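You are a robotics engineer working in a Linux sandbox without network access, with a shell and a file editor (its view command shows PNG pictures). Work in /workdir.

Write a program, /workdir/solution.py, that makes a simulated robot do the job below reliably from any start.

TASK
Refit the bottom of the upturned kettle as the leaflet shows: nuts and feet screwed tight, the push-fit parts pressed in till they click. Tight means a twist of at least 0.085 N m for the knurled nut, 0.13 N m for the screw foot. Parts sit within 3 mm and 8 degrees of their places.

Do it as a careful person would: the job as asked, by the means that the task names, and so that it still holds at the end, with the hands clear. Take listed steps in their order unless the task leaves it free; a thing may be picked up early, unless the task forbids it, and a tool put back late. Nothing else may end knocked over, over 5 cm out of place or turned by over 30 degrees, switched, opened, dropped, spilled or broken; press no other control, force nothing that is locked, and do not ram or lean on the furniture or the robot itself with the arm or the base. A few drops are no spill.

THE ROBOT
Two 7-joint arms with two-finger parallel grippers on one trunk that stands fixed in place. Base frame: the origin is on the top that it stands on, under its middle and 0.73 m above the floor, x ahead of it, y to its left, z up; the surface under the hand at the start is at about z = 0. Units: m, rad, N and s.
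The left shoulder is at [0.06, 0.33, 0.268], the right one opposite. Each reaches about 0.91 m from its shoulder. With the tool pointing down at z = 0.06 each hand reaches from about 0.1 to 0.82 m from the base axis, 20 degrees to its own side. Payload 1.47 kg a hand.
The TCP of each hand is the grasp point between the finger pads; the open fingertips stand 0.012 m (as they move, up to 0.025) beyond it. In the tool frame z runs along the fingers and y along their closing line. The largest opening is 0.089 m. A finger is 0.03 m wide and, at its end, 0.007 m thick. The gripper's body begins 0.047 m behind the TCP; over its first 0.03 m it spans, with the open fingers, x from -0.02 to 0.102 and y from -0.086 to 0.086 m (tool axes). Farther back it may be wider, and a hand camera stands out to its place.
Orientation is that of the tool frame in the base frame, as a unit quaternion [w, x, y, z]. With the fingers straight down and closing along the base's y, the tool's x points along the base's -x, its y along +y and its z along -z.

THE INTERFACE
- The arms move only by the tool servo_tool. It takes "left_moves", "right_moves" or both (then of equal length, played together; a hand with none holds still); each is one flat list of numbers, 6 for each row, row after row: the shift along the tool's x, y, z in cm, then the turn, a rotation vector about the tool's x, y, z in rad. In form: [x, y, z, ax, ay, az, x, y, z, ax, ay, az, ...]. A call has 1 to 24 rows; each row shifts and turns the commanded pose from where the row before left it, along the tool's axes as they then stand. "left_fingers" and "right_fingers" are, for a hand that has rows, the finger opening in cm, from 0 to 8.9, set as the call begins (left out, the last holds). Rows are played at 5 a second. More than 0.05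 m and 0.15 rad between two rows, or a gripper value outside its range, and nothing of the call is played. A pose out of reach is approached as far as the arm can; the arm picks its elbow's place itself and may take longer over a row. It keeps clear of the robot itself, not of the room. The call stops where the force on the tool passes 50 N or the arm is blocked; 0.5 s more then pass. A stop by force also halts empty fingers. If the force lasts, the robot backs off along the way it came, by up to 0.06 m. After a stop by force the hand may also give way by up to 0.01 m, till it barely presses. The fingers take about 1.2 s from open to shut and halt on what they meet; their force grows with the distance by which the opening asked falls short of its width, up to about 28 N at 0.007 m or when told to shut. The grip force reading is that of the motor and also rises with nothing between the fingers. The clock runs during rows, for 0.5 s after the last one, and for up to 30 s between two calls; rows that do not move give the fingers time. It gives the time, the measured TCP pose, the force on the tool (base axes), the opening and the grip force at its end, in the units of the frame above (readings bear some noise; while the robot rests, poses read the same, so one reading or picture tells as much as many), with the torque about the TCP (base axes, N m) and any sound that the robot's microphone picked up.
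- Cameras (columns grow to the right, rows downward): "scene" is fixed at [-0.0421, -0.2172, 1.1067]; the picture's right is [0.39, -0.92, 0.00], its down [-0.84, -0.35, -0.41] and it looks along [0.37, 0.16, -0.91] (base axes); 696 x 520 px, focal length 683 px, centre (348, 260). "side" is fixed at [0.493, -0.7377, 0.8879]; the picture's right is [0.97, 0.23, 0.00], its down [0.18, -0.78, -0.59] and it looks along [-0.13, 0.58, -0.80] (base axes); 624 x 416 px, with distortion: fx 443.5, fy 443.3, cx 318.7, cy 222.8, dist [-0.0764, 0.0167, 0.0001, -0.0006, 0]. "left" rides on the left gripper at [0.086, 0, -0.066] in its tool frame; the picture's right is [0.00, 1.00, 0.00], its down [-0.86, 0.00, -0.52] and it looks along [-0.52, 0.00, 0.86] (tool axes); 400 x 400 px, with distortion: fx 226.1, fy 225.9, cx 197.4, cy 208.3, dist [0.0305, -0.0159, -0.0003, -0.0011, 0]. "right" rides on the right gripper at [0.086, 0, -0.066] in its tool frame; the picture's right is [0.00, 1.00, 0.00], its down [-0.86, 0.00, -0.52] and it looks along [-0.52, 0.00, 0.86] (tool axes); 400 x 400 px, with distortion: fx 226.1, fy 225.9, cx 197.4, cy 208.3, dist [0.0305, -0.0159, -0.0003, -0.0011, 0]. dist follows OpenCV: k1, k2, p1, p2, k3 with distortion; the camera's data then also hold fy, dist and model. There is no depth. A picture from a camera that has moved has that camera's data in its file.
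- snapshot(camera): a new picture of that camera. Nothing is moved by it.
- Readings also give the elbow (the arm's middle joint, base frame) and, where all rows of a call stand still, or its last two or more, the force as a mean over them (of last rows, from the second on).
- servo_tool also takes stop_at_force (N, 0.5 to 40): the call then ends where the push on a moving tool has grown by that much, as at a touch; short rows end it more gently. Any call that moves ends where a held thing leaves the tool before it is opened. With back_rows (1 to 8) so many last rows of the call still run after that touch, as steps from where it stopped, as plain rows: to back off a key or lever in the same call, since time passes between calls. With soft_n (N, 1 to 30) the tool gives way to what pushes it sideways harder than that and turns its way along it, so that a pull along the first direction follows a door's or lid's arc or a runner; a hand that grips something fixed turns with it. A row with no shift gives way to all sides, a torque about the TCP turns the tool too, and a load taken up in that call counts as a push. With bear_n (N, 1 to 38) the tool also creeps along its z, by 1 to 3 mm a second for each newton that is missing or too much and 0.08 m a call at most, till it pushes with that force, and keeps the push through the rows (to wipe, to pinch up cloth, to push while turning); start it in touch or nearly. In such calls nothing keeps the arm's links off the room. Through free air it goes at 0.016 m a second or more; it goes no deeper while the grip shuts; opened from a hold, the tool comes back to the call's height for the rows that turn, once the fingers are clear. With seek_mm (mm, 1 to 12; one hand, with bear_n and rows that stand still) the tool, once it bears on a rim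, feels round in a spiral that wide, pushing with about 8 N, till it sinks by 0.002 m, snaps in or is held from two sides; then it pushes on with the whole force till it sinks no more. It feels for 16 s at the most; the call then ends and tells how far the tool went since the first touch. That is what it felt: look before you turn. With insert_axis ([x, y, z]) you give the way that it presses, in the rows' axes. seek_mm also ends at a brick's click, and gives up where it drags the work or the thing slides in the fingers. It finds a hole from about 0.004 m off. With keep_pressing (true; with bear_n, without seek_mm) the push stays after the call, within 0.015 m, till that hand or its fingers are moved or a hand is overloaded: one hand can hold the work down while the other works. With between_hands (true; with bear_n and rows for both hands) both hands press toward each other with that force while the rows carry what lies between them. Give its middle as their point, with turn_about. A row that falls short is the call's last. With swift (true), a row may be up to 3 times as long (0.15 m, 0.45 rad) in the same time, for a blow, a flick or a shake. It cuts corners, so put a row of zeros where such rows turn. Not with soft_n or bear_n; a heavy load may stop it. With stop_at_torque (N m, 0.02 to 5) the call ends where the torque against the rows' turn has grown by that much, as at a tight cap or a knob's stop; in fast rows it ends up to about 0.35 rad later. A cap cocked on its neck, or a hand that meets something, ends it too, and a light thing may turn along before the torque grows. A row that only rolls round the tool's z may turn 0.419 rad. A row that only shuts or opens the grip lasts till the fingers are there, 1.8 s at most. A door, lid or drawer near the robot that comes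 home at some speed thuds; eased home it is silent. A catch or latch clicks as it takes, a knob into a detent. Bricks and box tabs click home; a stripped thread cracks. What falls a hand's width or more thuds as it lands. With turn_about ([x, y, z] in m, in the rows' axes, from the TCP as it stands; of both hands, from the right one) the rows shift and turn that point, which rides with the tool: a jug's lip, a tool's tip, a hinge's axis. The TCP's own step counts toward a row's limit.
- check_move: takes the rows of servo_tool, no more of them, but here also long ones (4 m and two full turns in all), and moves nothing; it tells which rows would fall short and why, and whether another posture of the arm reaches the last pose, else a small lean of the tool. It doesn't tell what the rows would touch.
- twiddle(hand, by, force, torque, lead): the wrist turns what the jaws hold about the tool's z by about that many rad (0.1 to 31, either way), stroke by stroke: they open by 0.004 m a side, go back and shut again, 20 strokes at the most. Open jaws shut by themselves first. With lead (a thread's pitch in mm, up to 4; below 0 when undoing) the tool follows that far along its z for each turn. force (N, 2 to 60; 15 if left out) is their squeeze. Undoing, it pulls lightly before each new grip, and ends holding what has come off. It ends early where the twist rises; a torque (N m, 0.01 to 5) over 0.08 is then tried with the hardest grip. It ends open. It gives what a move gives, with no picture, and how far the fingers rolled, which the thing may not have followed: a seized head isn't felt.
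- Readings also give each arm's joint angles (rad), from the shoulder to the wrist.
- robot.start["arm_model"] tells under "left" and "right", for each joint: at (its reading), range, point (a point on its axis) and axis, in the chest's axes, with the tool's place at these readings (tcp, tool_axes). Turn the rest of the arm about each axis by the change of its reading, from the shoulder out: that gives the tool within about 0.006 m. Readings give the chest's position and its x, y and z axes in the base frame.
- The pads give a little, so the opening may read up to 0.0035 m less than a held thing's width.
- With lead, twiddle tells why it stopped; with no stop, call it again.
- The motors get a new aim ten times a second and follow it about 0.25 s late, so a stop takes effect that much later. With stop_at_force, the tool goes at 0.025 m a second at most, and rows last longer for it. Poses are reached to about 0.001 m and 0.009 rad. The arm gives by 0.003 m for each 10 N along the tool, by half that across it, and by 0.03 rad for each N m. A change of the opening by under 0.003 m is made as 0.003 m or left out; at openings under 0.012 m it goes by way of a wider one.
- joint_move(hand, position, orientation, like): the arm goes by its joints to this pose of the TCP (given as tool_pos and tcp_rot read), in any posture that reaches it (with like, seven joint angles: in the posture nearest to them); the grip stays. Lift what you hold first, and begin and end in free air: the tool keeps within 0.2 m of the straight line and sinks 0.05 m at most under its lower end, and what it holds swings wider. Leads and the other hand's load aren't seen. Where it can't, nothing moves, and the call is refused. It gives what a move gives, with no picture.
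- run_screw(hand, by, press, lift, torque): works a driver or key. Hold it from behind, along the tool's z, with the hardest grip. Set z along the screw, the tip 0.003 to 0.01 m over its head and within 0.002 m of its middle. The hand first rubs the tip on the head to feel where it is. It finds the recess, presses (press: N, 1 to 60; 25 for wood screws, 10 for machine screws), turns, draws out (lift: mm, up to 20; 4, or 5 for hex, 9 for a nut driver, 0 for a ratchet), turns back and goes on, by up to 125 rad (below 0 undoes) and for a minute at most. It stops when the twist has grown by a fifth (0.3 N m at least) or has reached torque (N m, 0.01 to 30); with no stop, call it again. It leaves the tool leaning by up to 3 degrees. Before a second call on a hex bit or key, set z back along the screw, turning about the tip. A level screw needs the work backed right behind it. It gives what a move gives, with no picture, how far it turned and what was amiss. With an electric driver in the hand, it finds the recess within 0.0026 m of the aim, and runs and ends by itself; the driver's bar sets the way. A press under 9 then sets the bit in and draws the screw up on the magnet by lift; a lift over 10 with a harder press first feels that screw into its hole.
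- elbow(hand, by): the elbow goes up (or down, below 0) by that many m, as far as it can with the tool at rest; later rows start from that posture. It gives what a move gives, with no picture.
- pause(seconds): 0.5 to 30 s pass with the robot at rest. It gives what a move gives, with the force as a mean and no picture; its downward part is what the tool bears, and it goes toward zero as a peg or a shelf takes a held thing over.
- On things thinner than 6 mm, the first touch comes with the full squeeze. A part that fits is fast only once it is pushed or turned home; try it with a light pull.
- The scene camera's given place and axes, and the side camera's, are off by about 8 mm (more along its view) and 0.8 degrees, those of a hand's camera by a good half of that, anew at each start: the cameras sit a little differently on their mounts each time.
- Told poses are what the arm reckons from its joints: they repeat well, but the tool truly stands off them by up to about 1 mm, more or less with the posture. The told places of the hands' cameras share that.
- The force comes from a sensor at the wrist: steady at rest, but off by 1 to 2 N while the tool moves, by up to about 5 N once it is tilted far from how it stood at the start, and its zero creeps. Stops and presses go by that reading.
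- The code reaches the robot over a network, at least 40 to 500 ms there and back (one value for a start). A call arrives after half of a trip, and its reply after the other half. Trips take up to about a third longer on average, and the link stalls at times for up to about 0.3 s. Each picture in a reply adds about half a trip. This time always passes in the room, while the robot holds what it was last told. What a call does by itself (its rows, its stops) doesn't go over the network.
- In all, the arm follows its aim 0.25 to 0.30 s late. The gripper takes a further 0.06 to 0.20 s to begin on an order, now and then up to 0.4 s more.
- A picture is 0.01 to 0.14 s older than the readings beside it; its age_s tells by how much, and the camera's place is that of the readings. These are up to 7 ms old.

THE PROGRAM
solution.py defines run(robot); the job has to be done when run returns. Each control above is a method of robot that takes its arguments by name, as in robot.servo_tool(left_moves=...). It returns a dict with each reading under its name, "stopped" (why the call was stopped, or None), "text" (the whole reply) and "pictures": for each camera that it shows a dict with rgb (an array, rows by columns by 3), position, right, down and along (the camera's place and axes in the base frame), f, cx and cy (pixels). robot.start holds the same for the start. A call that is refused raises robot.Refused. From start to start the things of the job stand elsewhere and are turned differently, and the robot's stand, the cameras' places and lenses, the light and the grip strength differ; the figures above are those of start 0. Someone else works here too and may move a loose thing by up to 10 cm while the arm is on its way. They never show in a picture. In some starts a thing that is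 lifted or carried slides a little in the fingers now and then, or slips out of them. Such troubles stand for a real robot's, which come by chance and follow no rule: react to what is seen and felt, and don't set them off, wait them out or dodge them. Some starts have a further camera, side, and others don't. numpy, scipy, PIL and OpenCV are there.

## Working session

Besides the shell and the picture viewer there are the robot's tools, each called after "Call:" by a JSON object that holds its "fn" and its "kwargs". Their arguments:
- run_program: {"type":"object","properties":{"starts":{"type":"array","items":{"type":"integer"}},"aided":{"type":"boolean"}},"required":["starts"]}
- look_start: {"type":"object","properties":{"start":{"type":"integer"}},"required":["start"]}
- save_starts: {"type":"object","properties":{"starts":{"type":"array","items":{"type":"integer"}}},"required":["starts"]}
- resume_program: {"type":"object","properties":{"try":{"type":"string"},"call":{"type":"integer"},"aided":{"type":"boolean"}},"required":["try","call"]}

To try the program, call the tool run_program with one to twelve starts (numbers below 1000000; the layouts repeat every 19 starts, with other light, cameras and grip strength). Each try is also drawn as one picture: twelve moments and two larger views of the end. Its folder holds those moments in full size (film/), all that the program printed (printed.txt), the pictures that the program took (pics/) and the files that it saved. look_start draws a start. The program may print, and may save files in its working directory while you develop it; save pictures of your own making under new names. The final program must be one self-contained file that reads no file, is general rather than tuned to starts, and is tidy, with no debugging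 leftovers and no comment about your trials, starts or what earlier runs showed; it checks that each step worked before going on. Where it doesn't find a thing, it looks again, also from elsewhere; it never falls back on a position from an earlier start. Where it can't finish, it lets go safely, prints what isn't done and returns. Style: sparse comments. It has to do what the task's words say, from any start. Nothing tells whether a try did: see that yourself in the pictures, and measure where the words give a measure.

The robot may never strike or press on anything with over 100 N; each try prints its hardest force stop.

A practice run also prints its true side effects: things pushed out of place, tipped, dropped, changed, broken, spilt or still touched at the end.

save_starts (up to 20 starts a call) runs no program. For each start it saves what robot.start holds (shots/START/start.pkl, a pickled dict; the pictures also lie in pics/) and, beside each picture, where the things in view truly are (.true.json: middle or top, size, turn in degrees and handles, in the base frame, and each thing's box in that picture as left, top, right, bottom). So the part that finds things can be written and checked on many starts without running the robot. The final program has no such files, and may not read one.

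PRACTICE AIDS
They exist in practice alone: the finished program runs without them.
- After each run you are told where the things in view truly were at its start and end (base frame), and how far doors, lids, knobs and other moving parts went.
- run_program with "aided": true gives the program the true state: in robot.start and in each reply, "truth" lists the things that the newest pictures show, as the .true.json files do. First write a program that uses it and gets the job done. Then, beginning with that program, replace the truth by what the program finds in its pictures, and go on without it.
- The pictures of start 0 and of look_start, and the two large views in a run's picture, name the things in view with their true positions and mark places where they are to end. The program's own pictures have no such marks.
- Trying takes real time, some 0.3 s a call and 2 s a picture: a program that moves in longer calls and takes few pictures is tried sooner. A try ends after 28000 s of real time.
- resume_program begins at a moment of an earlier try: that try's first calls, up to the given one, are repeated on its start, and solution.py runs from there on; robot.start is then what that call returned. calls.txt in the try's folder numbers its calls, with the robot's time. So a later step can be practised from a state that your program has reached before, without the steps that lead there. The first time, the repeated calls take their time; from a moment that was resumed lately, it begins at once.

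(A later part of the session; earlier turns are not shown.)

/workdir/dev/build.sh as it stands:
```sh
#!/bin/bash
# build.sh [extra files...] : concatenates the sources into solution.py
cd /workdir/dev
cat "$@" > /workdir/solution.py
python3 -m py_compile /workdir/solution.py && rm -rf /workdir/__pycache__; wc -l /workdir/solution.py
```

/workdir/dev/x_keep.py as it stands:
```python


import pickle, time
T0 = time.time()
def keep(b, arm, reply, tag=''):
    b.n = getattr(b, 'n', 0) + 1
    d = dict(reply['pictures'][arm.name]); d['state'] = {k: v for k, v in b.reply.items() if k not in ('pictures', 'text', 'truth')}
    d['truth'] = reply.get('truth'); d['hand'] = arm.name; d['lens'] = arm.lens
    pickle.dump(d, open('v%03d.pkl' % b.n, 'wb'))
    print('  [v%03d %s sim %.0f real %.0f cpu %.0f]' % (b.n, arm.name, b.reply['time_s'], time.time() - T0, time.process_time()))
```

```bash
cd /workdir; for d in runs/032*; do echo $d; grep -E "LENS|WALLS|THINGS|TROUBLE|NO HOVER|Trouble" $d/printed.txt | sed 's/np.float64//g; s/array//g' | cut -c1-150; grep '\[v0' $d/printed.txt | tail -1; done
```

```text
runs/032_start10
WALLS [(0.64, ([0.831, 0.353]), (-0.2)), (0.59, ([0.375, 0.633]), (89.8)), (0.11, ([ 0.378, -0.027]), (-86.2))]
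LENS left [ 1.59 -0.05 -6.13] [-0.33  0.29  0.16] [454.89  29.92 154.7 ] -89.6 0.63
LENS right [-1.1  -2.64 -5.4 ] [-0.1  -0.12  0.48] [454.62  29.99 154.7 ] -90.67 0.65
WALLS [(0.7, ([0.831, 0.355]), (-0.1)), (0.62, ([0.369, 0.644]), (90.4)), (0.11, ([0.382, 0.099]), (-84.6))]
THINGS 16
NO HOVER {'name': 'red link', 'centre': [0.502, 0.152, 0.006], 'size': [0.014, 0.012, 0.023], 'yaw': 67.0, 'tilt': 90, 'foot_top_z': [0.0, 0.012]}
NO HOVER {'name': 'pilot light', 'centre': [0.451, 0.141, 0.006], 'size': [0.012, 0.012, 0.024], 'yaw': 140.0, 'tilt': 91, 'foot_top_z': [-0.002, 0.01
  [v039 right sim 228 real 257 cpu 25]
runs/032_start12
WALLS [(0.61, ([0.833, 0.272]), (-0.1)), (0.52, ([0.359, 0.538]), (90.9)), (0.16, ([ 0.379, -0.242]), (-87.6))]
LENS left [  3.9   -4.62 -12.83] [-0.2   0.33  0.51] [455.07 -70.05 154.7 ] -90.3 0.66
LENS right [-0.81 -3.42  4.28] [-0.29 -0.31  0.31] [455.5  -71.02 154.7 ] -90.87 0.64
WALLS [(0.64, ([0.838, 0.26 ]), (-0.9)), (0.6, ([0.363, 0.548]), (89.6)), (0.16, ([ 0.369, -0.067]), (-92.9))]
THINGS 16
NO HOVER {'name': 'knurled nut', 'centre': [0.474, 0.041, 0.006], 'size': [0.014, 0.014, 0.011], 'yaw': -73.0, 'tilt': 0, 'foot_top_z': [0.0, 0.011]}
  [v035 left sim 222 real 265 cpu 26]
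runs/032_start14
WALLS [(0.6, ([0.782, 0.207]), (0.1)), (0.65, ([0.327, 0.541]), (89.1)), (0.1, ([ 0.318, -0.069]), (-94.4))]
LENS left [ -0.76  -2.63 -14.  ] [-0.17 -0.05 -0.2 ] [404.32 -70.4  154.7 ] -89.95 0.67
LENS right [ 1.31 -1.89  2.  ] [-0.52 -0.44  0.05] [404.98 -70.44 154.7 ] -89.93 0.68
WALLS [(0.66, ([0.781, 0.202]), (0.1)), (0.66, ([0.334, 0.546]), (89.6)), (0.09, ([ 0.325, -0.076]), (-94.9))]
THINGS 18
NO HOVER {'name': 'pilot light', 'centre': [0.401, 0.056, 0.006], 'size': [0.012, 0.012, 0.024], 'yaw': -38.0, 'tilt': 91, 'foot_top_z': [0.0, 0.012]}
NO HOVER {'name': 'screw foot', 'centre': [0.529, -0.032, 0.007], 'size': [0.019, 0.019, 0.014], 'yaw': 27.0, 'tilt': 0, 'foot_top_z': [0.0, 0.015]}
NO HOVER {'name': 'screw foot', 'centre': [0.178, -0.272, 0.007], 'size': [0.019, 0.019, 0.014], 'yaw': 80.0, 'tilt': 0, 'foot_top_z': [0.0, 0.015]}
  [v036 right sim 260 real 281 cpu 27]
runs/032_start15
WALLS [(0.36, ([0.851, 0.239]), (-2.9)), (0.76, ([0.383, 0.549]), (90.1)), (0.04, ([ 0.391, -0.295]), (-89.4))]
LENS left [ 0.02 -4.32  0.95] [-0.07 -0.06  0.33] [455.34 -71.7  154.7 ] -90.51 0.68
LENS right [-0.44 -0.64  5.78] [-0.19 -0.17 -0.32] [455.96 -70.16 154.7 ] -89.88 0.71
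WALLS [(0.55, ([0.837, 0.237]), (0.0)), (0.7, ([0.382, 0.544]), (89.5)), (0.13, ([ 0.382, -0.296]), (-89.0))]
THINGS 18
NO HOVER {'name': 'knurled nut', 'centre': [0.573, -0.097, 0.006], 'size': [0.014, 0.014, 0.011], 'yaw': -89.0, 'tilt': 0, 'foot_top_z': [0.0, 0.011]}
  [v038 right sim 240 real 284 cpu 28]
runs/032_start16
WALLS [(0.64, ([0.812, 0.289]), (0.6)), (0.54, ([0.359, 0.548]), (89.6)), (0.06, ([ 0.35 , -0.062]), (-94.9))]
LENS left [-4.49  2.36 -1.28] [0.07 0.16 0.04] [454.97 -70.05 154.7 ] -89.47 0.72
LENS right [-0.98  3.55 -4.47] [-0.51  0.26  0.13] [455.09 -69.85 154.7 ] -89.92 0.66
WALLS [(0.67, ([0.834, 0.286]), (0.1)), (0.55, ([0.365, 0.548]), (90.1)), (0.06, ([ 0.35 , -0.052]), (-89.4))]
THINGS 18
  [v040 right sim 265 real 297 cpu 26]
runs/032_start17
WALLS [(0.52, ([0.772, 0.107]), (2.4)), (0.66, ([0.344, 0.494]), (90.4)), (0.12, ([ 0.336, -0.258]), (-93.1))]
LENS left [ 2.37 -1.41  6.29] [-0.07  0.15  0.85] [ 404.84 -120.89  154.7 ] -90.17 0.72
LENS right [-7.24 -7.67  0.9 ] [-0.8  -0.35 -0.09] [ 404.82 -120.51  154.7 ] -89.89 0.7
WALLS [(0.57, ([0.785, 0.106]), (0.3)), (0.64, ([0.341, 0.492]), (89.8)), (0.15, ([ 0.318, -0.3  ]), (-87.7))]
THINGS 16
NO HOVER {'name': 'switch paddle', 'centre': [0.172, -0.33, 0.006], 'size': [0.02, 0.02, 0.012], 'yaw': 84.0, 'tilt': 0, 'foot_top_z': [0.0, 0.012]}
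  [v034 right sim 200 real 243 cpu 26]
runs/032_start18
WALLS [(0.63, ([0.745, 0.228]), (-1.6)), (0.53, ([0.279, 0.542]), (88.9)), (0.13, ([ 0.263, -0.275]), (-87.1))]
LENS left [-0.84 -1.91  4.07] [-0.39  0.33  0.94] [356.46 -69.98 154.7 ] -90.6 0.61
LENS right [4.15 4.07 5.05] [ 0.18 -0.24  0.57] [355.42 -70.67 154.7 ] -90.46 0.73
WALLS [(0.62, ([0.742, 0.229]), (-0.9)), (0.53, ([0.282, 0.546]), (89.1)), (0.17, ([ 0.269, -0.274]), (-86.9))]
THINGS 18
NO HOVER {'name': 'ceramic spacer', 'centre': [0.082, -0.04, 0.007], 'size': [0.012, 0.012, 0.014], 'yaw': -27.0, 'tilt': 0, 'foot_top_z': [0.0, 0.014
NO HOVER {'name': 'vent cap', 'centre': [0.163, -0.262, 0.007], 'size': [0.016, 0.016, 0.013], 'yaw': 75.0, 'tilt': 0, 'foot_top_z': [0.0, 0.013]}
  [v037 right sim 244 real 280 cpu 26]
runs/032_start3
WALLS [(0.63, ([0.832, 0.238]), (-0.6)), (0.66, ([0.372, 0.539]), (89.4)), (0.13, ([ 0.385, -0.304]), (-85.1))]
LENS left [-0.06  0.63 -3.82] [-0.07  0.38 -0.5 ] [454.43 -71.18 154.7 ] -89.98 0.72
LENS right [-1.15 -2.94 -4.18] [-0.18  0.04  0.42] [454.33 -70.01 154.7 ] -90.61 0.71
WALLS [(0.69, ([0.83 , 0.237]), (0.1)), (0.7, ([0.377, 0.545]), (90.1)), (0.1, ([ 0.385, -0.3  ]), (-93.4))]
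THINGS 17
NO HOVER {'name': 'knurled nut', 'centre': [0.401, 0.051, 0.006], 'size': [0.014, 0.014, 0.011], 'yaw': 171.0, 'tilt': 0, 'foot_top_z': [0.0, 0.011]}
NO HOVER {'name': 'screw foot', 'centre': [0.584, -0.033, 0.007], 'size': [0.019, 0.019, 0.014], 'yaw': 75.0, 'tilt': 0, 'foot_top_z': [0.0, 0.015]}
  [v035 right sim 216 real 258 cpu 25]
runs/032_start4
WALLS [(0.55, ([0.792, 0.291]), (-0.6)), (0.51, ([0.303, 0.595]), (89.9)), (0.21, ([ 0.348, -0.166]), (-90.6))]
LENS left [-3.9  -3.79  5.15] [-0.38  0.44  0.21] [404.67 -20.15 154.7 ] -89.74 0.7
LENS right [-4.6  -4.1   0.67] [-0.27  0.05 -0.07] [405.52 -20.71 154.7 ] -90.11 0.72
WALLS [(0.6, ([0.785, 0.288]), (0.1)), (0.51, ([0.306, 0.594]), (90.1)), (0.15, ([ 0.34 , -0.163]), (-90.9))]
THINGS 16
NO HOVER {'name': 'ceramic spacer', 'centre': [0.524, -0.021, 0.007], 'size': [0.012, 0.012, 0.014], 'yaw': 177.0, 'tilt': 0, 'foot_top_z': [0.0, 0.01
  [v034 right sim 189 real 234 cpu 25]
runs/032_start5
WALLS [(0.65, ([0.849, 0.311]), (-1.4)), (0.63, ([0.369, 0.591]), (89.6)), (0.06, ([ 0.353, -0.047]), (-87.9))]
LENS left [ 3.77 -1.67  3.44] [-0.19  0.5   0.05] [454.78 -20.25 154.7 ] -90.0 0.72
LENS right [ 0.67 -4.61 -2.65] [ 0.28 -0.14  0.51] [455.07 -20.28 154.7 ] -90.7 0.66
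WALLS [(0.71, ([0.84 , 0.324]), (-0.9)), (0.65, ([0.352, 0.594]), (90.1)), (0.06, ([0.357, 0.075]), (-86.4))]
THINGS 20
NO HOVER {'name': 'kettle body', 'centre': [0.455, -0.042, 0.106], 'size': [0.189, 0.144, 0.187], 'yaw': -90.0, 'tilt': 0, 'foot_top_z': [0.012, 0.199
  [v038 right sim 228 real 254 cpu 27]
runs/032_start7
WALLS [(0.55, ([0.809, 0.189]), (-2.9)), (0.56, ([0.326, 0.479]), (90.6)), (0.05, ([ 0.332, -0.113]), (-89.9))]
LENS left [-0.19 -1.4  -9.92] [-0.95  0.09 -0.06] [ 405.05 -120.39  154.7 ] -89.7 0.68
LENS right [-0.36  0.53 -0.76] [ 0.13 -0.34  0.18] [ 404.76 -119.88  154.7 ] -90.27 0.73
WALLS [(0.62, ([0.78 , 0.185]), (0.1)), (0.55, ([0.338, 0.497]), (90.1)), (0.07, ([ 0.326, -0.253]), (-93.4))]
THINGS 16
NO HOVER {'name': 'steam pipe', 'centre': [0.446, 0.005, 0.013], 'size': [0.012, 0.012, 0.026], 'yaw': -120.0, 'tilt': 0, 'foot_top_z': [0.0, 0.026]}
NO HOVER {'name': 'red link', 'centre': [0.368, -0.002, 0.006], 'size': [0.014, 0.012, 0.023], 'yaw': 165.0, 'tilt': 90, 'foot_top_z': [0.0, 0.012]}
NO HOVER {'name': 'knurled nut', 'centre': [0.096, -0.033, 0.006], 'size': [0.014, 0.014, 0.011], 'yaw': 19.0, 'tilt': 0, 'foot_top_z': [0.0, 0.011]}
NO HOVER {'name': 'switch arm', 'centre': [0.145, -0.187, 0.005], 'size': [0.072, 0.01, 0.025], 'yaw': 100.0, 'tilt': 90, 'foot_top_z': [0.0, 0.01]}
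  [v032 right sim 211 real 247 cpu 25]
runs/032_start8
WALLS [(0.62, ([ 0.83 , -0.072]), (-44.9)), (0.52, ([0.706, 0.473]), (45.6)), (0.15, ([ 0.157, -0.088]), (-135.4))]
LENS left [-0.31  6.14 -5.58] [ 0.03 -0.19  0.17] [342.87 -17.2  154.7 ] -135.21 0.74
LENS right [-0.34 -2.92 -0.37] [0.07 0.06 0.41] [342.99 -17.58 154.7 ] -135.0 0.67
WALLS [(0.65, ([ 0.827, -0.071]), (-45.3)), (0.59, ([0.721, 0.472]), (44.7)), (0.19, ([ 0.16 , -0.084]), (-136.8))]
THINGS 18
NO HOVER {'name': 'coupler seal', 'centre': [0.056, 0.06, 0.006], 'size': [0.031, 0.031, 0.011], 'yaw': 138.0, 'tilt': 0, 'foot_top_z': [0.0, 0.011]}
NO HOVER {'name': 'vent cap', 'centre': [0.252, 0.053, 0.007], 'size': [0.016, 0.016, 0.013], 'yaw': 142.0, 'tilt': 0, 'foot_top_z': [0.0, 0.013]}
NO HOVER {'name': 'ceramic spacer', 'centre': [0.444, 0.04, 0.007], 'size': [0.012, 0.012, 0.014], 'yaw': 47.0, 'tilt': 0, 'foot_top_z': [0.0, 0.014]}
NO HOVER {'name': 'knurled nut', 'centre': [0.46, -0.07, 0.006], 'size': [0.014, 0.014, 0.011], 'yaw': -93.0, 'tilt': 0, 'foot_top_z': [0.0, 0.011]}
NO HOVER {'name': 'screw foot', 'centre': [0.047, -0.146, 0.007], 'size': [0.019, 0.019, 0.014], 'yaw': -54.0, 'tilt': 0, 'foot_top_z': [0.0, 0.015]}
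NO HOVER {'name': 'screw foot', 'centre': [0.163, -0.212, 0.007], 'size': [0.019, 0.019, 0.014], 'yaw': -83.0, 'tilt': 0, 'foot_top_z': [0.0, 0.015]}
  [v033 left sim 216 real 265 cpu 28]
```

```bash
cd /workdir; ls; ls dev dev/src; wc -l dev/src/*.py dev/*.py; cat dev/b.sh; cat dev/src/a_geo.py dev/src/b_arm.py
```

```text
dev
pics
runs
shots
solution.py
start0
dev:
b.sh
build.sh
c0.pkl
cal0.pkl
carve.py
fake.py
fit0.py
geo.py
k0.pkl
k1.pkl
ket.pkl
lab.py
leaf.pkl
lib0.py
mont.py
ov.py
pfit.py
pr.sh
src
t1.py
t10.py
t11.py
t12.py
t2.py
t3.py
t4.py
t5.py
t6.py
t7.py
t8.py
t9.py
vis.py
x1.py
x10.py
x11.py
x12.py
x13.py
x2.py
x3.py
x4.py
x5.py
x6.py
x7.py
x8.py
x9.py
x_common.py
x_keep.py
x_phys.py

dev/src:
a_geo.py
b_arm.py
c_move.py
d_parts.py
e_see.py
f_find.py
h_scene.py
   126 dev/src/a_geo.py
   115 dev/src/b_arm.py
   196 dev/src/c_move.py
    45 dev/src/d_parts.py
   250 dev/src/e_see.py
   111 dev/src/f_find.py
   168 dev/src/h_scene.py
    33 dev/carve.py
    29 dev/fake.py
    32 dev/fit0.py
    19 dev/geo.py
    38 dev/lab.py
    46 dev/lib0.py
    16 dev/mont.py
    35 dev/ov.py
    45 dev/pfit.py
    35 dev/t1.py
    15 dev/t10.py
     9 dev/t11.py
    15 dev/t12.py
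    16 dev/t2.py
    14 dev/t3.py
    22 dev/t4.py
    30 dev/t5.py
    16 dev/t6.py
     9 dev/t7.py
    15 dev/t8.py
    22 dev/t9.py
    84 dev/vis.py
    38 dev/x1.py
    11 dev/x10.py
    14 dev/x11.py
    10 dev/x12.py
    24 dev/x13.py
    19 dev/x2.py
    11 dev/x3.py
     6 dev/x4.py
    18 dev/x5.py
    15 dev/x6.py
    28 dev/x7.py
    23 dev/x8.py
    21 dev/x9.py
    27 dev/x_common.py
    10 dev/x_keep.py
   198 dev/x_phys.py
  2079 total
#!/bin/bash
cd /workdir/dev; ./build.sh src/*.py x_keep.py "$@"
"""Refits the bottom of the upturned kettle in the order of the leaflet.

Poses are 4x4 matrices in metres; shapes are written in millimetres.
"""
import copy
import itertools

import cv2
import numpy as np
from scipy import ndimage, optimize
from scipy.sparse import csgraph
from scipy.spatial.transform import Rotation

MM = 0.001
DEG = np.pi / 180
UP = np.array([0.0, 0.0, 1.0])


class Trouble(Exception):
    pass


# ---------------------------------------------------------------- geometry

def frame(place=(0, 0, 0), turn=(0, 0, 0)):
    T = np.eye(4)
    T[:3, :3] = cv2.Rodrigues(np.array(turn, float))[0]
    T[:3, 3] = place
    return T


def at(x=0.0, y=0.0, z=0.0, yaw=0.0):
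    return frame((x, y, z), (0, 0, yaw))


def spin(x=0.0, y=0.0, z=0.0):
    return frame(turn=(x, y, z))


def inv(T):
    out = np.eye(4)
    out[:3, :3] = T[:3, :3].T
    out[:3, 3] = -T[:3, :3].T @ T[:3, 3]
    return out


def carry(T, points):
    return np.asarray(points) @ np.swapaxes(T[..., :3, :3], -1, -2) + (T[..., None, :3, 3] if T.ndim > 2 else T[:3, 3])


def moved(T, by):
    out = T.copy()
    out[..., :3, 3] += by
    return out


def turn_of(T):
    return Rotation.from_matrix(T[:3, :3]).as_rotvec()


def heading(T, axis=0):
    return np.arctan2(T[1, axis], T[0, axis])


def wrap(angle, period=2 * np.pi):
    return (angle + period / 2) % period - period / 2


def size(v):
    return np.linalg.norm(v, axis=-1)


def apart(A, B):
    return size(A[:3, 3] - B[:3, 3])


DOWN = spin(y=np.pi)


def disc(d, z0, z1, x=0, y=0, cut=0):
    return x, y, d / 2, d / 2, d / 2, z0, z1, cut


def slab(a, b, z0, z1, x=0, y=0, r=0.3, cut=0):
    return x, y, a / 2, b / 2, r, z0, z1, cut


def shape(*prisms):
    """A body made of upright prisms with rounded corners; a cut takes away from those before it."""
    out = np.array(prisms, float)
    out[:, :7] *= MM
    return out


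def depth(body, points):
    """Signed distance of points from a shape."""
    px, py, pz = points[..., 0], points[..., 1], points[..., 2]
    out = np.full(px.shape, 9.0)
    for x, y, hx, hy, r, z0, z1, cut in body:
        if hx == hy == r:
            side = np.hypot(px - x, py - y) - r
        else:
            a, b = np.abs(px - x) - hx + r, np.abs(py - y) - hy + r
            side = np.hypot(np.maximum(a, 0), np.maximum(b, 0)) + np.minimum(np.maximum(a, b), 0) - r
        end = np.maximum(z0 - pz, pz - z1)
        d = np.hypot(np.maximum(side, 0), np.maximum(end, 0)) + np.minimum(np.maximum(side, end), 0)
        out = np.maximum(out, -d) if cut else np.minimum(out, d)
    return out


def bounds(body):
    return (np.r_[(body[:, :2] - body[:, 2:4]).min(0), body[:, 5].min()],
            np.r_[(body[:, :2] + body[:, 2:4]).max(0), body[:, 6].max()])


def clearance(solids, centres, radii, far=0.06):
    """Least gap between balls (poses x balls x 3) and solids [(pose, shape)], for each pose."""
    out = np.full(centres.shape[:2], far)
    radii = np.broadcast_to(radii, out.shape)
    for pose, body in solids:
        local = carry(inv(pose), centres)
        low, high = bounds(body)
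        near = np.maximum(low - local, local - high).max(-1) - radii < far
        if near.any():
            out[near] = np.minimum(out[near], depth(body[body[:, 7] == 0], local[near]) - radii[near])
    return out.min(1)


# ---------------------------------------------------------------- the robot's body

CAMERA = np.array([0.086, 0.0, -0.066])
PAD = 15.5 * MM

# Balls round the links with the arm straight up: link, ahead, outward, up, radius.
LINKS = np.array([
    (0, 0, 0, 20, 64), (0, 0, 0, 95, 56), (0, 0, 0, 165, 56), (1, 0, 0, 225, 56), (1, 0, 0, 272, 58),
    (2, 0, -80, 275, 58), (2, 0, -80, 365, 58), (2, 0, -20, 385, 55), (2, 0, 0, 450, 50),
    (3, 10, -10, 505, 52), (3, 52, -30, 561, 56),
    (4, 52, 55, 561, 54), (4, 5, 55, 605, 54), (4, -30, 55, 635, 54),
    (4, -25, 0, 650, 50), (4, -25, 0, 705, 48), (4, -25, 0, 755, 48),
    (5, -25, 45, 805, 40), (5, -25, 72, 855, 40), (5, -25, 72, 905, 46),
    (6, -25, 0, 903, 50), (6, -65, 0, 903, 50), (6, -101, 0, 880, 50), (6, -101, 0, 935, 48), (6, -101, 0, 985, 44)])


def fingertip(opening):
    """How far the fingertips stand beyond the TCP."""
    swing = 0.035465 - (0.0889 - opening) / 2
    return np.sqrt(0.055 ** 2 - swing ** 2) - 0.03004


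def finger_balls(opening, fine=True):
    tip, gap = fingertip(opening) / MM, opening / 2 / MM
    if fine:
        rows = [(x, gap + y, tip - z, 1) for x in np.linspace(-14.5, 14.5, 7)
                for y, z in ((1, 1), (6, 1), (1, 6), (6, 6), (1, 12), (13, 12), (1, 19), (13, 19), (13, 27), (13, 36))]
    else:
        rows = [(x, gap + y, tip - z, r) for x in (-9, 9) for y, z, r in ((4, 6, 9), (7, 20, 11), (7, 36, 11))]
    return np.array([(x, s * y, z, r) for s in (-1, 1) for x, y, z, r in rows]) * MM


def palm_balls(opening):
    gap = opening / 2 / MM
    rows = [(0, s * y, z, r) for s in (-1, 1) for y, z, r in ((gap + 12, -28, 19), (gap * 0.7 + 33, -46, 22), (gap * 0.8 + 30, -66, 22))]
    rows += [(x, y, z, 17) for x in (-17, 17) for y in (-34, 0, 34) for z in (-63, -95, -130)]
    rows += [(93, 0, -80, 20), (70, 0, -99, 12), (48, 0, -114, 12), (0, 0, -150, 45)]
    rows += [(-46, y, z, 15) for y in (-10, 10) for z in (-93, -108)]
    return np.array(rows) * MM


class Arm:
    def __init__(self, name, start):
        model = start["arm_model"][name]
        self.name = name
        self.side = 1 if name == "left" else -1
        chest = np.array(start["chest position"])
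        self.zero = np.array(model["at"])
        self.low, self.high = np.array(model["range"]).T
        self.pivots = np.array(model["point"]) + chest
        self.axes = np.array(model["axis"]) / size(np.array(model["axis"]))[:, None]
        self.rest = at(*(np.array(model["tcp"]) + chest))
        self.rest[:3, :3] = Rotation.from_matrix(np.array(model["tool_axes"]).T).as_matrix()
        self.skews = np.array([np.cross(np.eye(3), axis) for axis in self.axes])
        self.base = self.pivots[0] * (1, 1, 0)
        upright = self.chain(np.zeros((1, 7)))[0]
        self.balls = np.array([carry(inv(upright[link]), self.base + np.array([x, self.side * y, z]) * MM)
                               for link, x, y, z, _ in LINKS])
        self.radii = LINKS[:, 4] * MM
        self.lens = np.eye(4)
        self.load = np.zeros((0, 4))
        self.q = self.pose = self.opening = self.force = self.torque = self.parking = None

    def chain(self, Q):
        angle = (Q - self.zero)[..., None, None]
        steps = np.tile(np.eye(4), (len(Q), 7, 1, 1))
        R = np.eye(3) + np.sin(angle) * self.skews + (1 - np.cos(angle)) * (self.skews @ self.skews)
        steps[..., :3, :3] = R
        steps[..., :3, 3] = self.pivots - (R @ self.pivots[..., None])[..., 0]
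        out = np.tile(np.eye(4), (len(Q), 8, 1, 1))
        for i in range(7):
            out[:, i + 1] = out[:, i] @ steps[:, i]
        return out

    def tool(self, Q):
        return self.chain(Q)[:, 7] @ self.rest

    def link_centres(self, chain):
        T = chain[:, LINKS[:, 0]]
        return (T[..., :3, :3] @ self.balls[..., None])[..., 0] + T[..., :3, 3]

    def solve(self, goals, seeds, rounds=14):
        """Joint angles for tool poses, keeping each seed's upper-arm twist; also which of them are good."""
        Q = np.array(seeds, float)
        free = [0, 1, 3, 4, 5]
        for _ in range(rounds):
            chain = self.chain(Q)
            T = chain[:, 7] @ self.rest
            z = T[:, :3, 2]
            error = np.c_[goals[:, :3, 3] - T[:, :3, 3], 0.3 * (goals[:, :3, 2] - z)]
            joints = chain[:, free]
            axes = (joints[..., :3, :3] @ self.axes[free, :, None])[..., 0]
            pivots = (joints[..., :3, :3] @ self.pivots[free, :, None])[..., 0] + joints[..., :3, 3]
            J = np.concatenate([np.cross(axes, T[:, None, :3, 3] - pivots), 0.3 * np.cross(axes, z[:, None])], -1)
            step = np.linalg.solve(J @ J.transpose(0, 2, 1) + 2e-5 * np.eye(5), J @ error[..., None])[..., 0]
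            Q[:, free] += step * np.minimum(1, 0.6 / (np.abs(step).max(1, keepdims=True) + 1e-9))
            Q[:, [0, 4]] = wrap(Q[:, [0, 4]])
            Q[:, :6] = np.clip(Q[:, :6], self.low[:6], self.high[:6])
        T = self.tool(Q)
        roll = np.arctan2((goals[:, :3, 0] * T[:, :3, 1]).sum(1), (goals[:, :3, 0] * T[:, :3, 0]).sum(1))
        Q[:, 6] = wrap(Q[:, 6] - self.side * roll)
        exact = (size(goals[:, :3, 3] - T[:, :3, 3]) < 0.5 * MM) & (size(goals[:, :3, 2] - T[:, :3, 2]) < 0.003)
        return Q, exact & (self.slack(Q) > 0.04)

    def slack(self, Q):
        return np.minimum(Q - self.low, self.high - Q).min(-1)

    def seeds(self, goal):
        reach = goal[:3, 3] - 0.2 * goal[:3, 2] - self.base
        bearing = -self.side * np.arctan2(reach[1], reach[0])
        wrists = [(0, 1.0)] if goal[2, 2] < -0.95 else [(0, 1.0), (0, -0.7), (1.3, 0.9), (-1.3, 0.9)]
        return [(bearing - twist, -0.2, twist, 2.2, roll, bend, 0)
                for twist in (0, 0.35, 0.7, 1.1, -0.4, -0.9) for roll, bend in wrists]
```

```bash
cd /workdir; cat dev/src/c_move.py
```

```text
# ---------------------------------------------------------------- moving

TABLE = (at(), shape(slab(4000, 4000, -100, 0)))
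CAMERA_STAND = [
    (at(), shape(disc(104, 0, 48), disc(70, 0, 80), slab(170, 60, 72, 108, x=-2))),
    (frame((-0.005, 0, 0.09), (0, -17 * DEG, 0)), shape(slab(60, 50, 0, 900)))]
TRAVEL_GAP = 14 * MM


class Body:
    """The two arms, and what they have to keep clear of."""

    def __init__(self, robot):
        self.robot = robot
        self.arms = [Arm(name, robot.start) for name in ("left", "right")]
        self.room = list(CAMERA_STAND)
        self.random = np.random.default_rng(1)
        self.read(robot.start)

    def read(self, reply):
        self.reply = reply
        for arm in self.arms:
            w, x, y, z = reply[arm.name + "_tcp_rot"]
            arm.pose = at(*reply[arm.name + "_tool_pos"])
            arm.pose[:3, :3] = Rotation.from_quat([x, y, z, w]).as_matrix()
            arm.q = np.array(reply[arm.name + "_joint angles"])
            arm.opening = float(np.clip(reply[arm.name + "_gripper_width"], 0, 0.0889))
            arm.force = np.array(reply[arm.name + "_ft_force"])
            arm.torque = np.array(reply[arm.name + "_torque"])

    def call(self, control, **arguments):
        self.read(getattr(self.robot, control)(**arguments))
        return self.reply

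    def other(self, arm):
        return self.arms[arm is self.arms[0]]

    def solids(self, without=None):
        return self.room

    def gaps(self, arm, Q, opening=None, now=False):
        """Clearance of the links and of the hand with its load; the other arm is as now, or parked."""
        opening = arm.opening if opening is None else opening
        chain = arm.chain(Q)
        links = arm.link_centres(chain)
        balls = np.vstack([finger_balls(opening, fine=False), palm_balls(opening), arm.load])
        hand = carry(chain[:, 7] @ arm.rest, balls[:, :3])
        solids = self.solids() + [TABLE]
        link_gap = clearance(solids, links[:, 5:], arm.radii[5:])
        hand_gap = clearance(solids, hand, balls[:, 3])

        other = self.other(arm)
        chain = other.chain(np.array([other.q if now or other.parking is None else other.parking]))
        theirs = np.vstack([other.link_centres(chain)[0], carry(chain[0, 7] @ other.rest, [(0, 0, -0.09), (0, 0, -0.03)])])
        their_radii = np.r_[other.radii, 0.115, 0.09]
        mine = np.concatenate([links, hand], 1)
        radii = np.r_[arm.radii, balls[:, 3]]
        across = size(mine[:, 5:, None] - theirs) - radii[5:, None] - their_radii
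        own = size(mine[:, 18:, None] - mine[:, None, :8]) - radii[18:, None] - radii[:8]
        wrist = size(hand[:, :, None] - links[:, None, 14:20]) - balls[:, 3, None] - arm.radii[14:20]
        link_gap = np.minimum(link_gap, np.minimum(across.min((1, 2)) - 0.005, own.min((1, 2)) + 0.005))
        return np.minimum(link_gap, wrist.min((1, 2)) + 0.02), hand_gap

    def postures(self, arm, goals, opening=None, follow=None):
        """For each tool pose the best posture and its cost; follow holds poses to go on to from there."""
        seeds = [arm.seeds(T) for T in goals]
        owner = np.repeat(np.arange(len(goals)), [len(s) for s in seeds])
        Q, good = arm.solve(np.array(goals)[owner], np.vstack(seeds))
        Q, owner = Q[good], owner[good]
        best, costs = np.zeros((len(goals), 7)), np.full(len(goals), np.inf)
        if not len(Q):
            return best, costs
        cost = self.strain(arm, Q, opening)
        for poses in follow or []:
            onward, good = arm.solve(np.array(poses)[owner], Q, 5)
            good &= np.abs(onward - Q).max(1) < 0.7
            cost = np.where(good, np.maximum(cost, self.strain(arm, onward, opening)), np.inf)
        cost = cost + 0.12 * size((Q - arm.q) * (1, 1, 1, 1, 1, 1, 0.5))
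        for i in np.argsort(-cost):
            best[owner[i]], costs[owner[i]] = Q[i], cost[i]
        return best, costs

    def strain(self, arm, Q, opening):
        gap = self.gaps(arm, Q, opening)[0]
        cost = (0.15 * Q[:, 2] ** 2 + 0.12 * Q[:, 4] ** 2 + 60 * np.maximum(0.05 - gap, 0)
                + 8 * np.maximum(0.35 - arm.slack(Q), 0) + 3 * np.maximum(0.8 - Q[:, 3], 0)
                + 4 * np.maximum(0.35 - np.abs(Q[:, 5]), 0) + 1.5 * np.maximum(-0.7 - Q[:, 0] - Q[:, 2], 0))
        return np.where(gap > 0.016, cost, np.inf)

    def route(self, arm, goal):
        """Postures to pass on the way to a goal posture: the shortest way through a small road map."""
        ends = np.array([arm.q, goal])
        poses, seeds = [], []
        for q, T in zip(ends, arm.tool(ends)):
            aside = self.random.normal(0, 0.02, (4, 3))
            for step in [UP * rise for rise in (0.04, 0.1, 0.18, 0.27)] + [*(aside + UP * 0.06), -0.04 * T[:3, 2], -0.1 * T[:3, 2]]:
                poses.append(moved(T, step))
                seeds.append(q)
        for share in np.linspace(0, 1, 36):
            q = arm.q + (goal - arm.q) * share + self.random.normal(0, 0.25, 7)
            inward = self.random.uniform(-0.2, 1.3) if self.random.random() < 0.5 else q[0] + q[2]
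            bearing, reach = -arm.side * inward, self.random.uniform(0.26, 0.5)
            place = arm.base + (reach * np.cos(bearing), reach * np.sin(bearing), self.random.uniform(0.28, 0.42))
            poses.append(at(*place) @ DOWN)
            seeds.append((inward - q[2], -0.3, q[2], 2.2, 0, 1.2, 0))
        Q, good = arm.solve(np.array(poses), seeds)
        Q[-36:, 6] = np.linspace(arm.q[6], goal[6], 36)
        Q = Q[good]
        nodes = np.vstack([ends, Q[np.minimum(*self.gaps(arm, Q, now=True)) > TRAVEL_GAP]])
        length = np.abs(nodes[:, None] - nodes).max(-1) + 0.3 * size(nodes[:, None] - nodes) + 0.7
        checked = set()
        while True:
            total, before = csgraph.dijkstra(length, indices=0, return_predecessors=True)
            if not np.isfinite(total[1]):
                return nodes[:0]
            way = [1]
            while way[0]:
                way.insert(0, before[way[0]])
            for leg in zip(way, way[1:]):
                if leg not in checked and not self.passable(arm, *nodes[list(leg)]):
                    length[leg] = np.inf
                    break
                checked.add(leg)
            else:
                return nodes[way[1:]]

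    def passable(self, arm, q0, q1):
        share = np.linspace(0, 1, int(np.abs((q1 - q0) * (1, 1, 1, 1, 0.6, 0.6, 0.3)).max() / 0.035) + 4)[:, None]
        Q = q0 + (q1 - q0) * share
        path = arm.tool(Q)[:, :3, 3]
        lower = min(path[[0, -1], 2])
        if size(path - path[0] - (path[-1] - path[0]) * share).max() > 0.15 or path[:, 2].min() < lower - np.clip(lower - 0.15, 0.006, 0.035):
            return False
        gap = np.minimum(*self.gaps(arm, Q, now=True))
        from_ends = np.minimum(gap[0] + 0.15 * size(path - path[0]), gap[-1] + 0.15 * size(path - path[-1]))
        return bool((gap > np.minimum(TRAVEL_GAP + 0.006, from_ends - 0.003)).all())

    def travel(self, arm, goal, posture=None):
        if posture is None:
            (posture,), (cost,) = self.postures(arm, [goal])
            if not np.isfinite(cost):
                raise Trouble("out of reach of the %s arm" % arm.name)
        for _ in range(6):
            way = self.route(arm, posture)
            for q, T in zip(way, [*arm.tool(way)[:-1], goal]):
                if not self.swing(arm, q, T) or np.abs(arm.q - q).max() > 0.2:
                    break
            if apart(arm.pose, goal) < 0.005 and size(turn_of(inv(arm.pose) @ goal)) < 0.05:
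                return
        raise Trouble("no free way for the %s arm" % arm.name)

    def swing(self, arm, q, pose, halvings=2):
        x, y, z, w = Rotation.from_matrix(pose[:3, :3]).as_quat().tolist()
        try:
            reply = self.call("joint_move", hand=arm.name, position=pose[:3, 3].tolist(), orientation=[w, x, y, z], like=q.tolist())
        except self.robot.Refused:
            middle = (arm.q + q) / 2
            return halvings and self.swing(arm, middle, arm.tool(middle[None])[0], halvings - 1) and self.swing(arm, q, pose, halvings - 1)
        if reply["stopped"]:
            raise Trouble(reply["stopped"])
        return True

    def slide(self, arm, goal, opening=None, step=0.02, turn=0.12, rest=0, **options):
        """A straight move of the tool from where it is."""
        change = inv(arm.pose) @ goal
        twist = turn_of(change)
        count = int(np.clip(np.ceil(max(size(change[:3, 3]) / step, size(twist) / turn)), 1, 24 - rest))
        rows = [np.r_[100 * change[:3, 3] / count @ spin(*twist * i / count)[:3, :3], twist / count] for i in range(count)]
        return self.play(arm, rows + [np.zeros(6)] * rest, opening, **options)

    def play(self, arm, rows, opening=None, **options):
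        options[arm.name + "_moves"] = np.ravel(rows).astype(float).tolist()
        if opening is not None:
            options[arm.name + "_fingers"] = float(np.clip(100 * opening, 0, 8.9))
        return self.call("servo_tool", **options)

    def fingers(self, arm, opening):
        return self.play(arm, np.zeros(6), opening)

    def settle(self, arm, goal):
        for _ in range(3):
            if apart(arm.pose, goal) < 0.45 * MM and size(turn_of(inv(arm.pose) @ goal)) < 0.012:
                break
            self.slide(arm, goal, rest=1)

    def plan_parking(self):
        Q = np.array([(inward, -0.45, 0, 1.35, 0, 2.2, 0) for inward in (0, 0.15, 0.3, 0.5)])
        for arm in self.arms:
            arm.parking = Q[np.argmax(np.minimum(np.minimum(*self.gaps(arm, Q)), 0.04))]

    def park(self, arm):
        if np.abs(arm.q - arm.parking)[:6].max() > 0.2:
            q = np.r_[arm.parking[:6], np.clip(arm.q[6], -1.5, 1.5)]
            self.travel(arm, arm.tool(q[None])[0], q)
```

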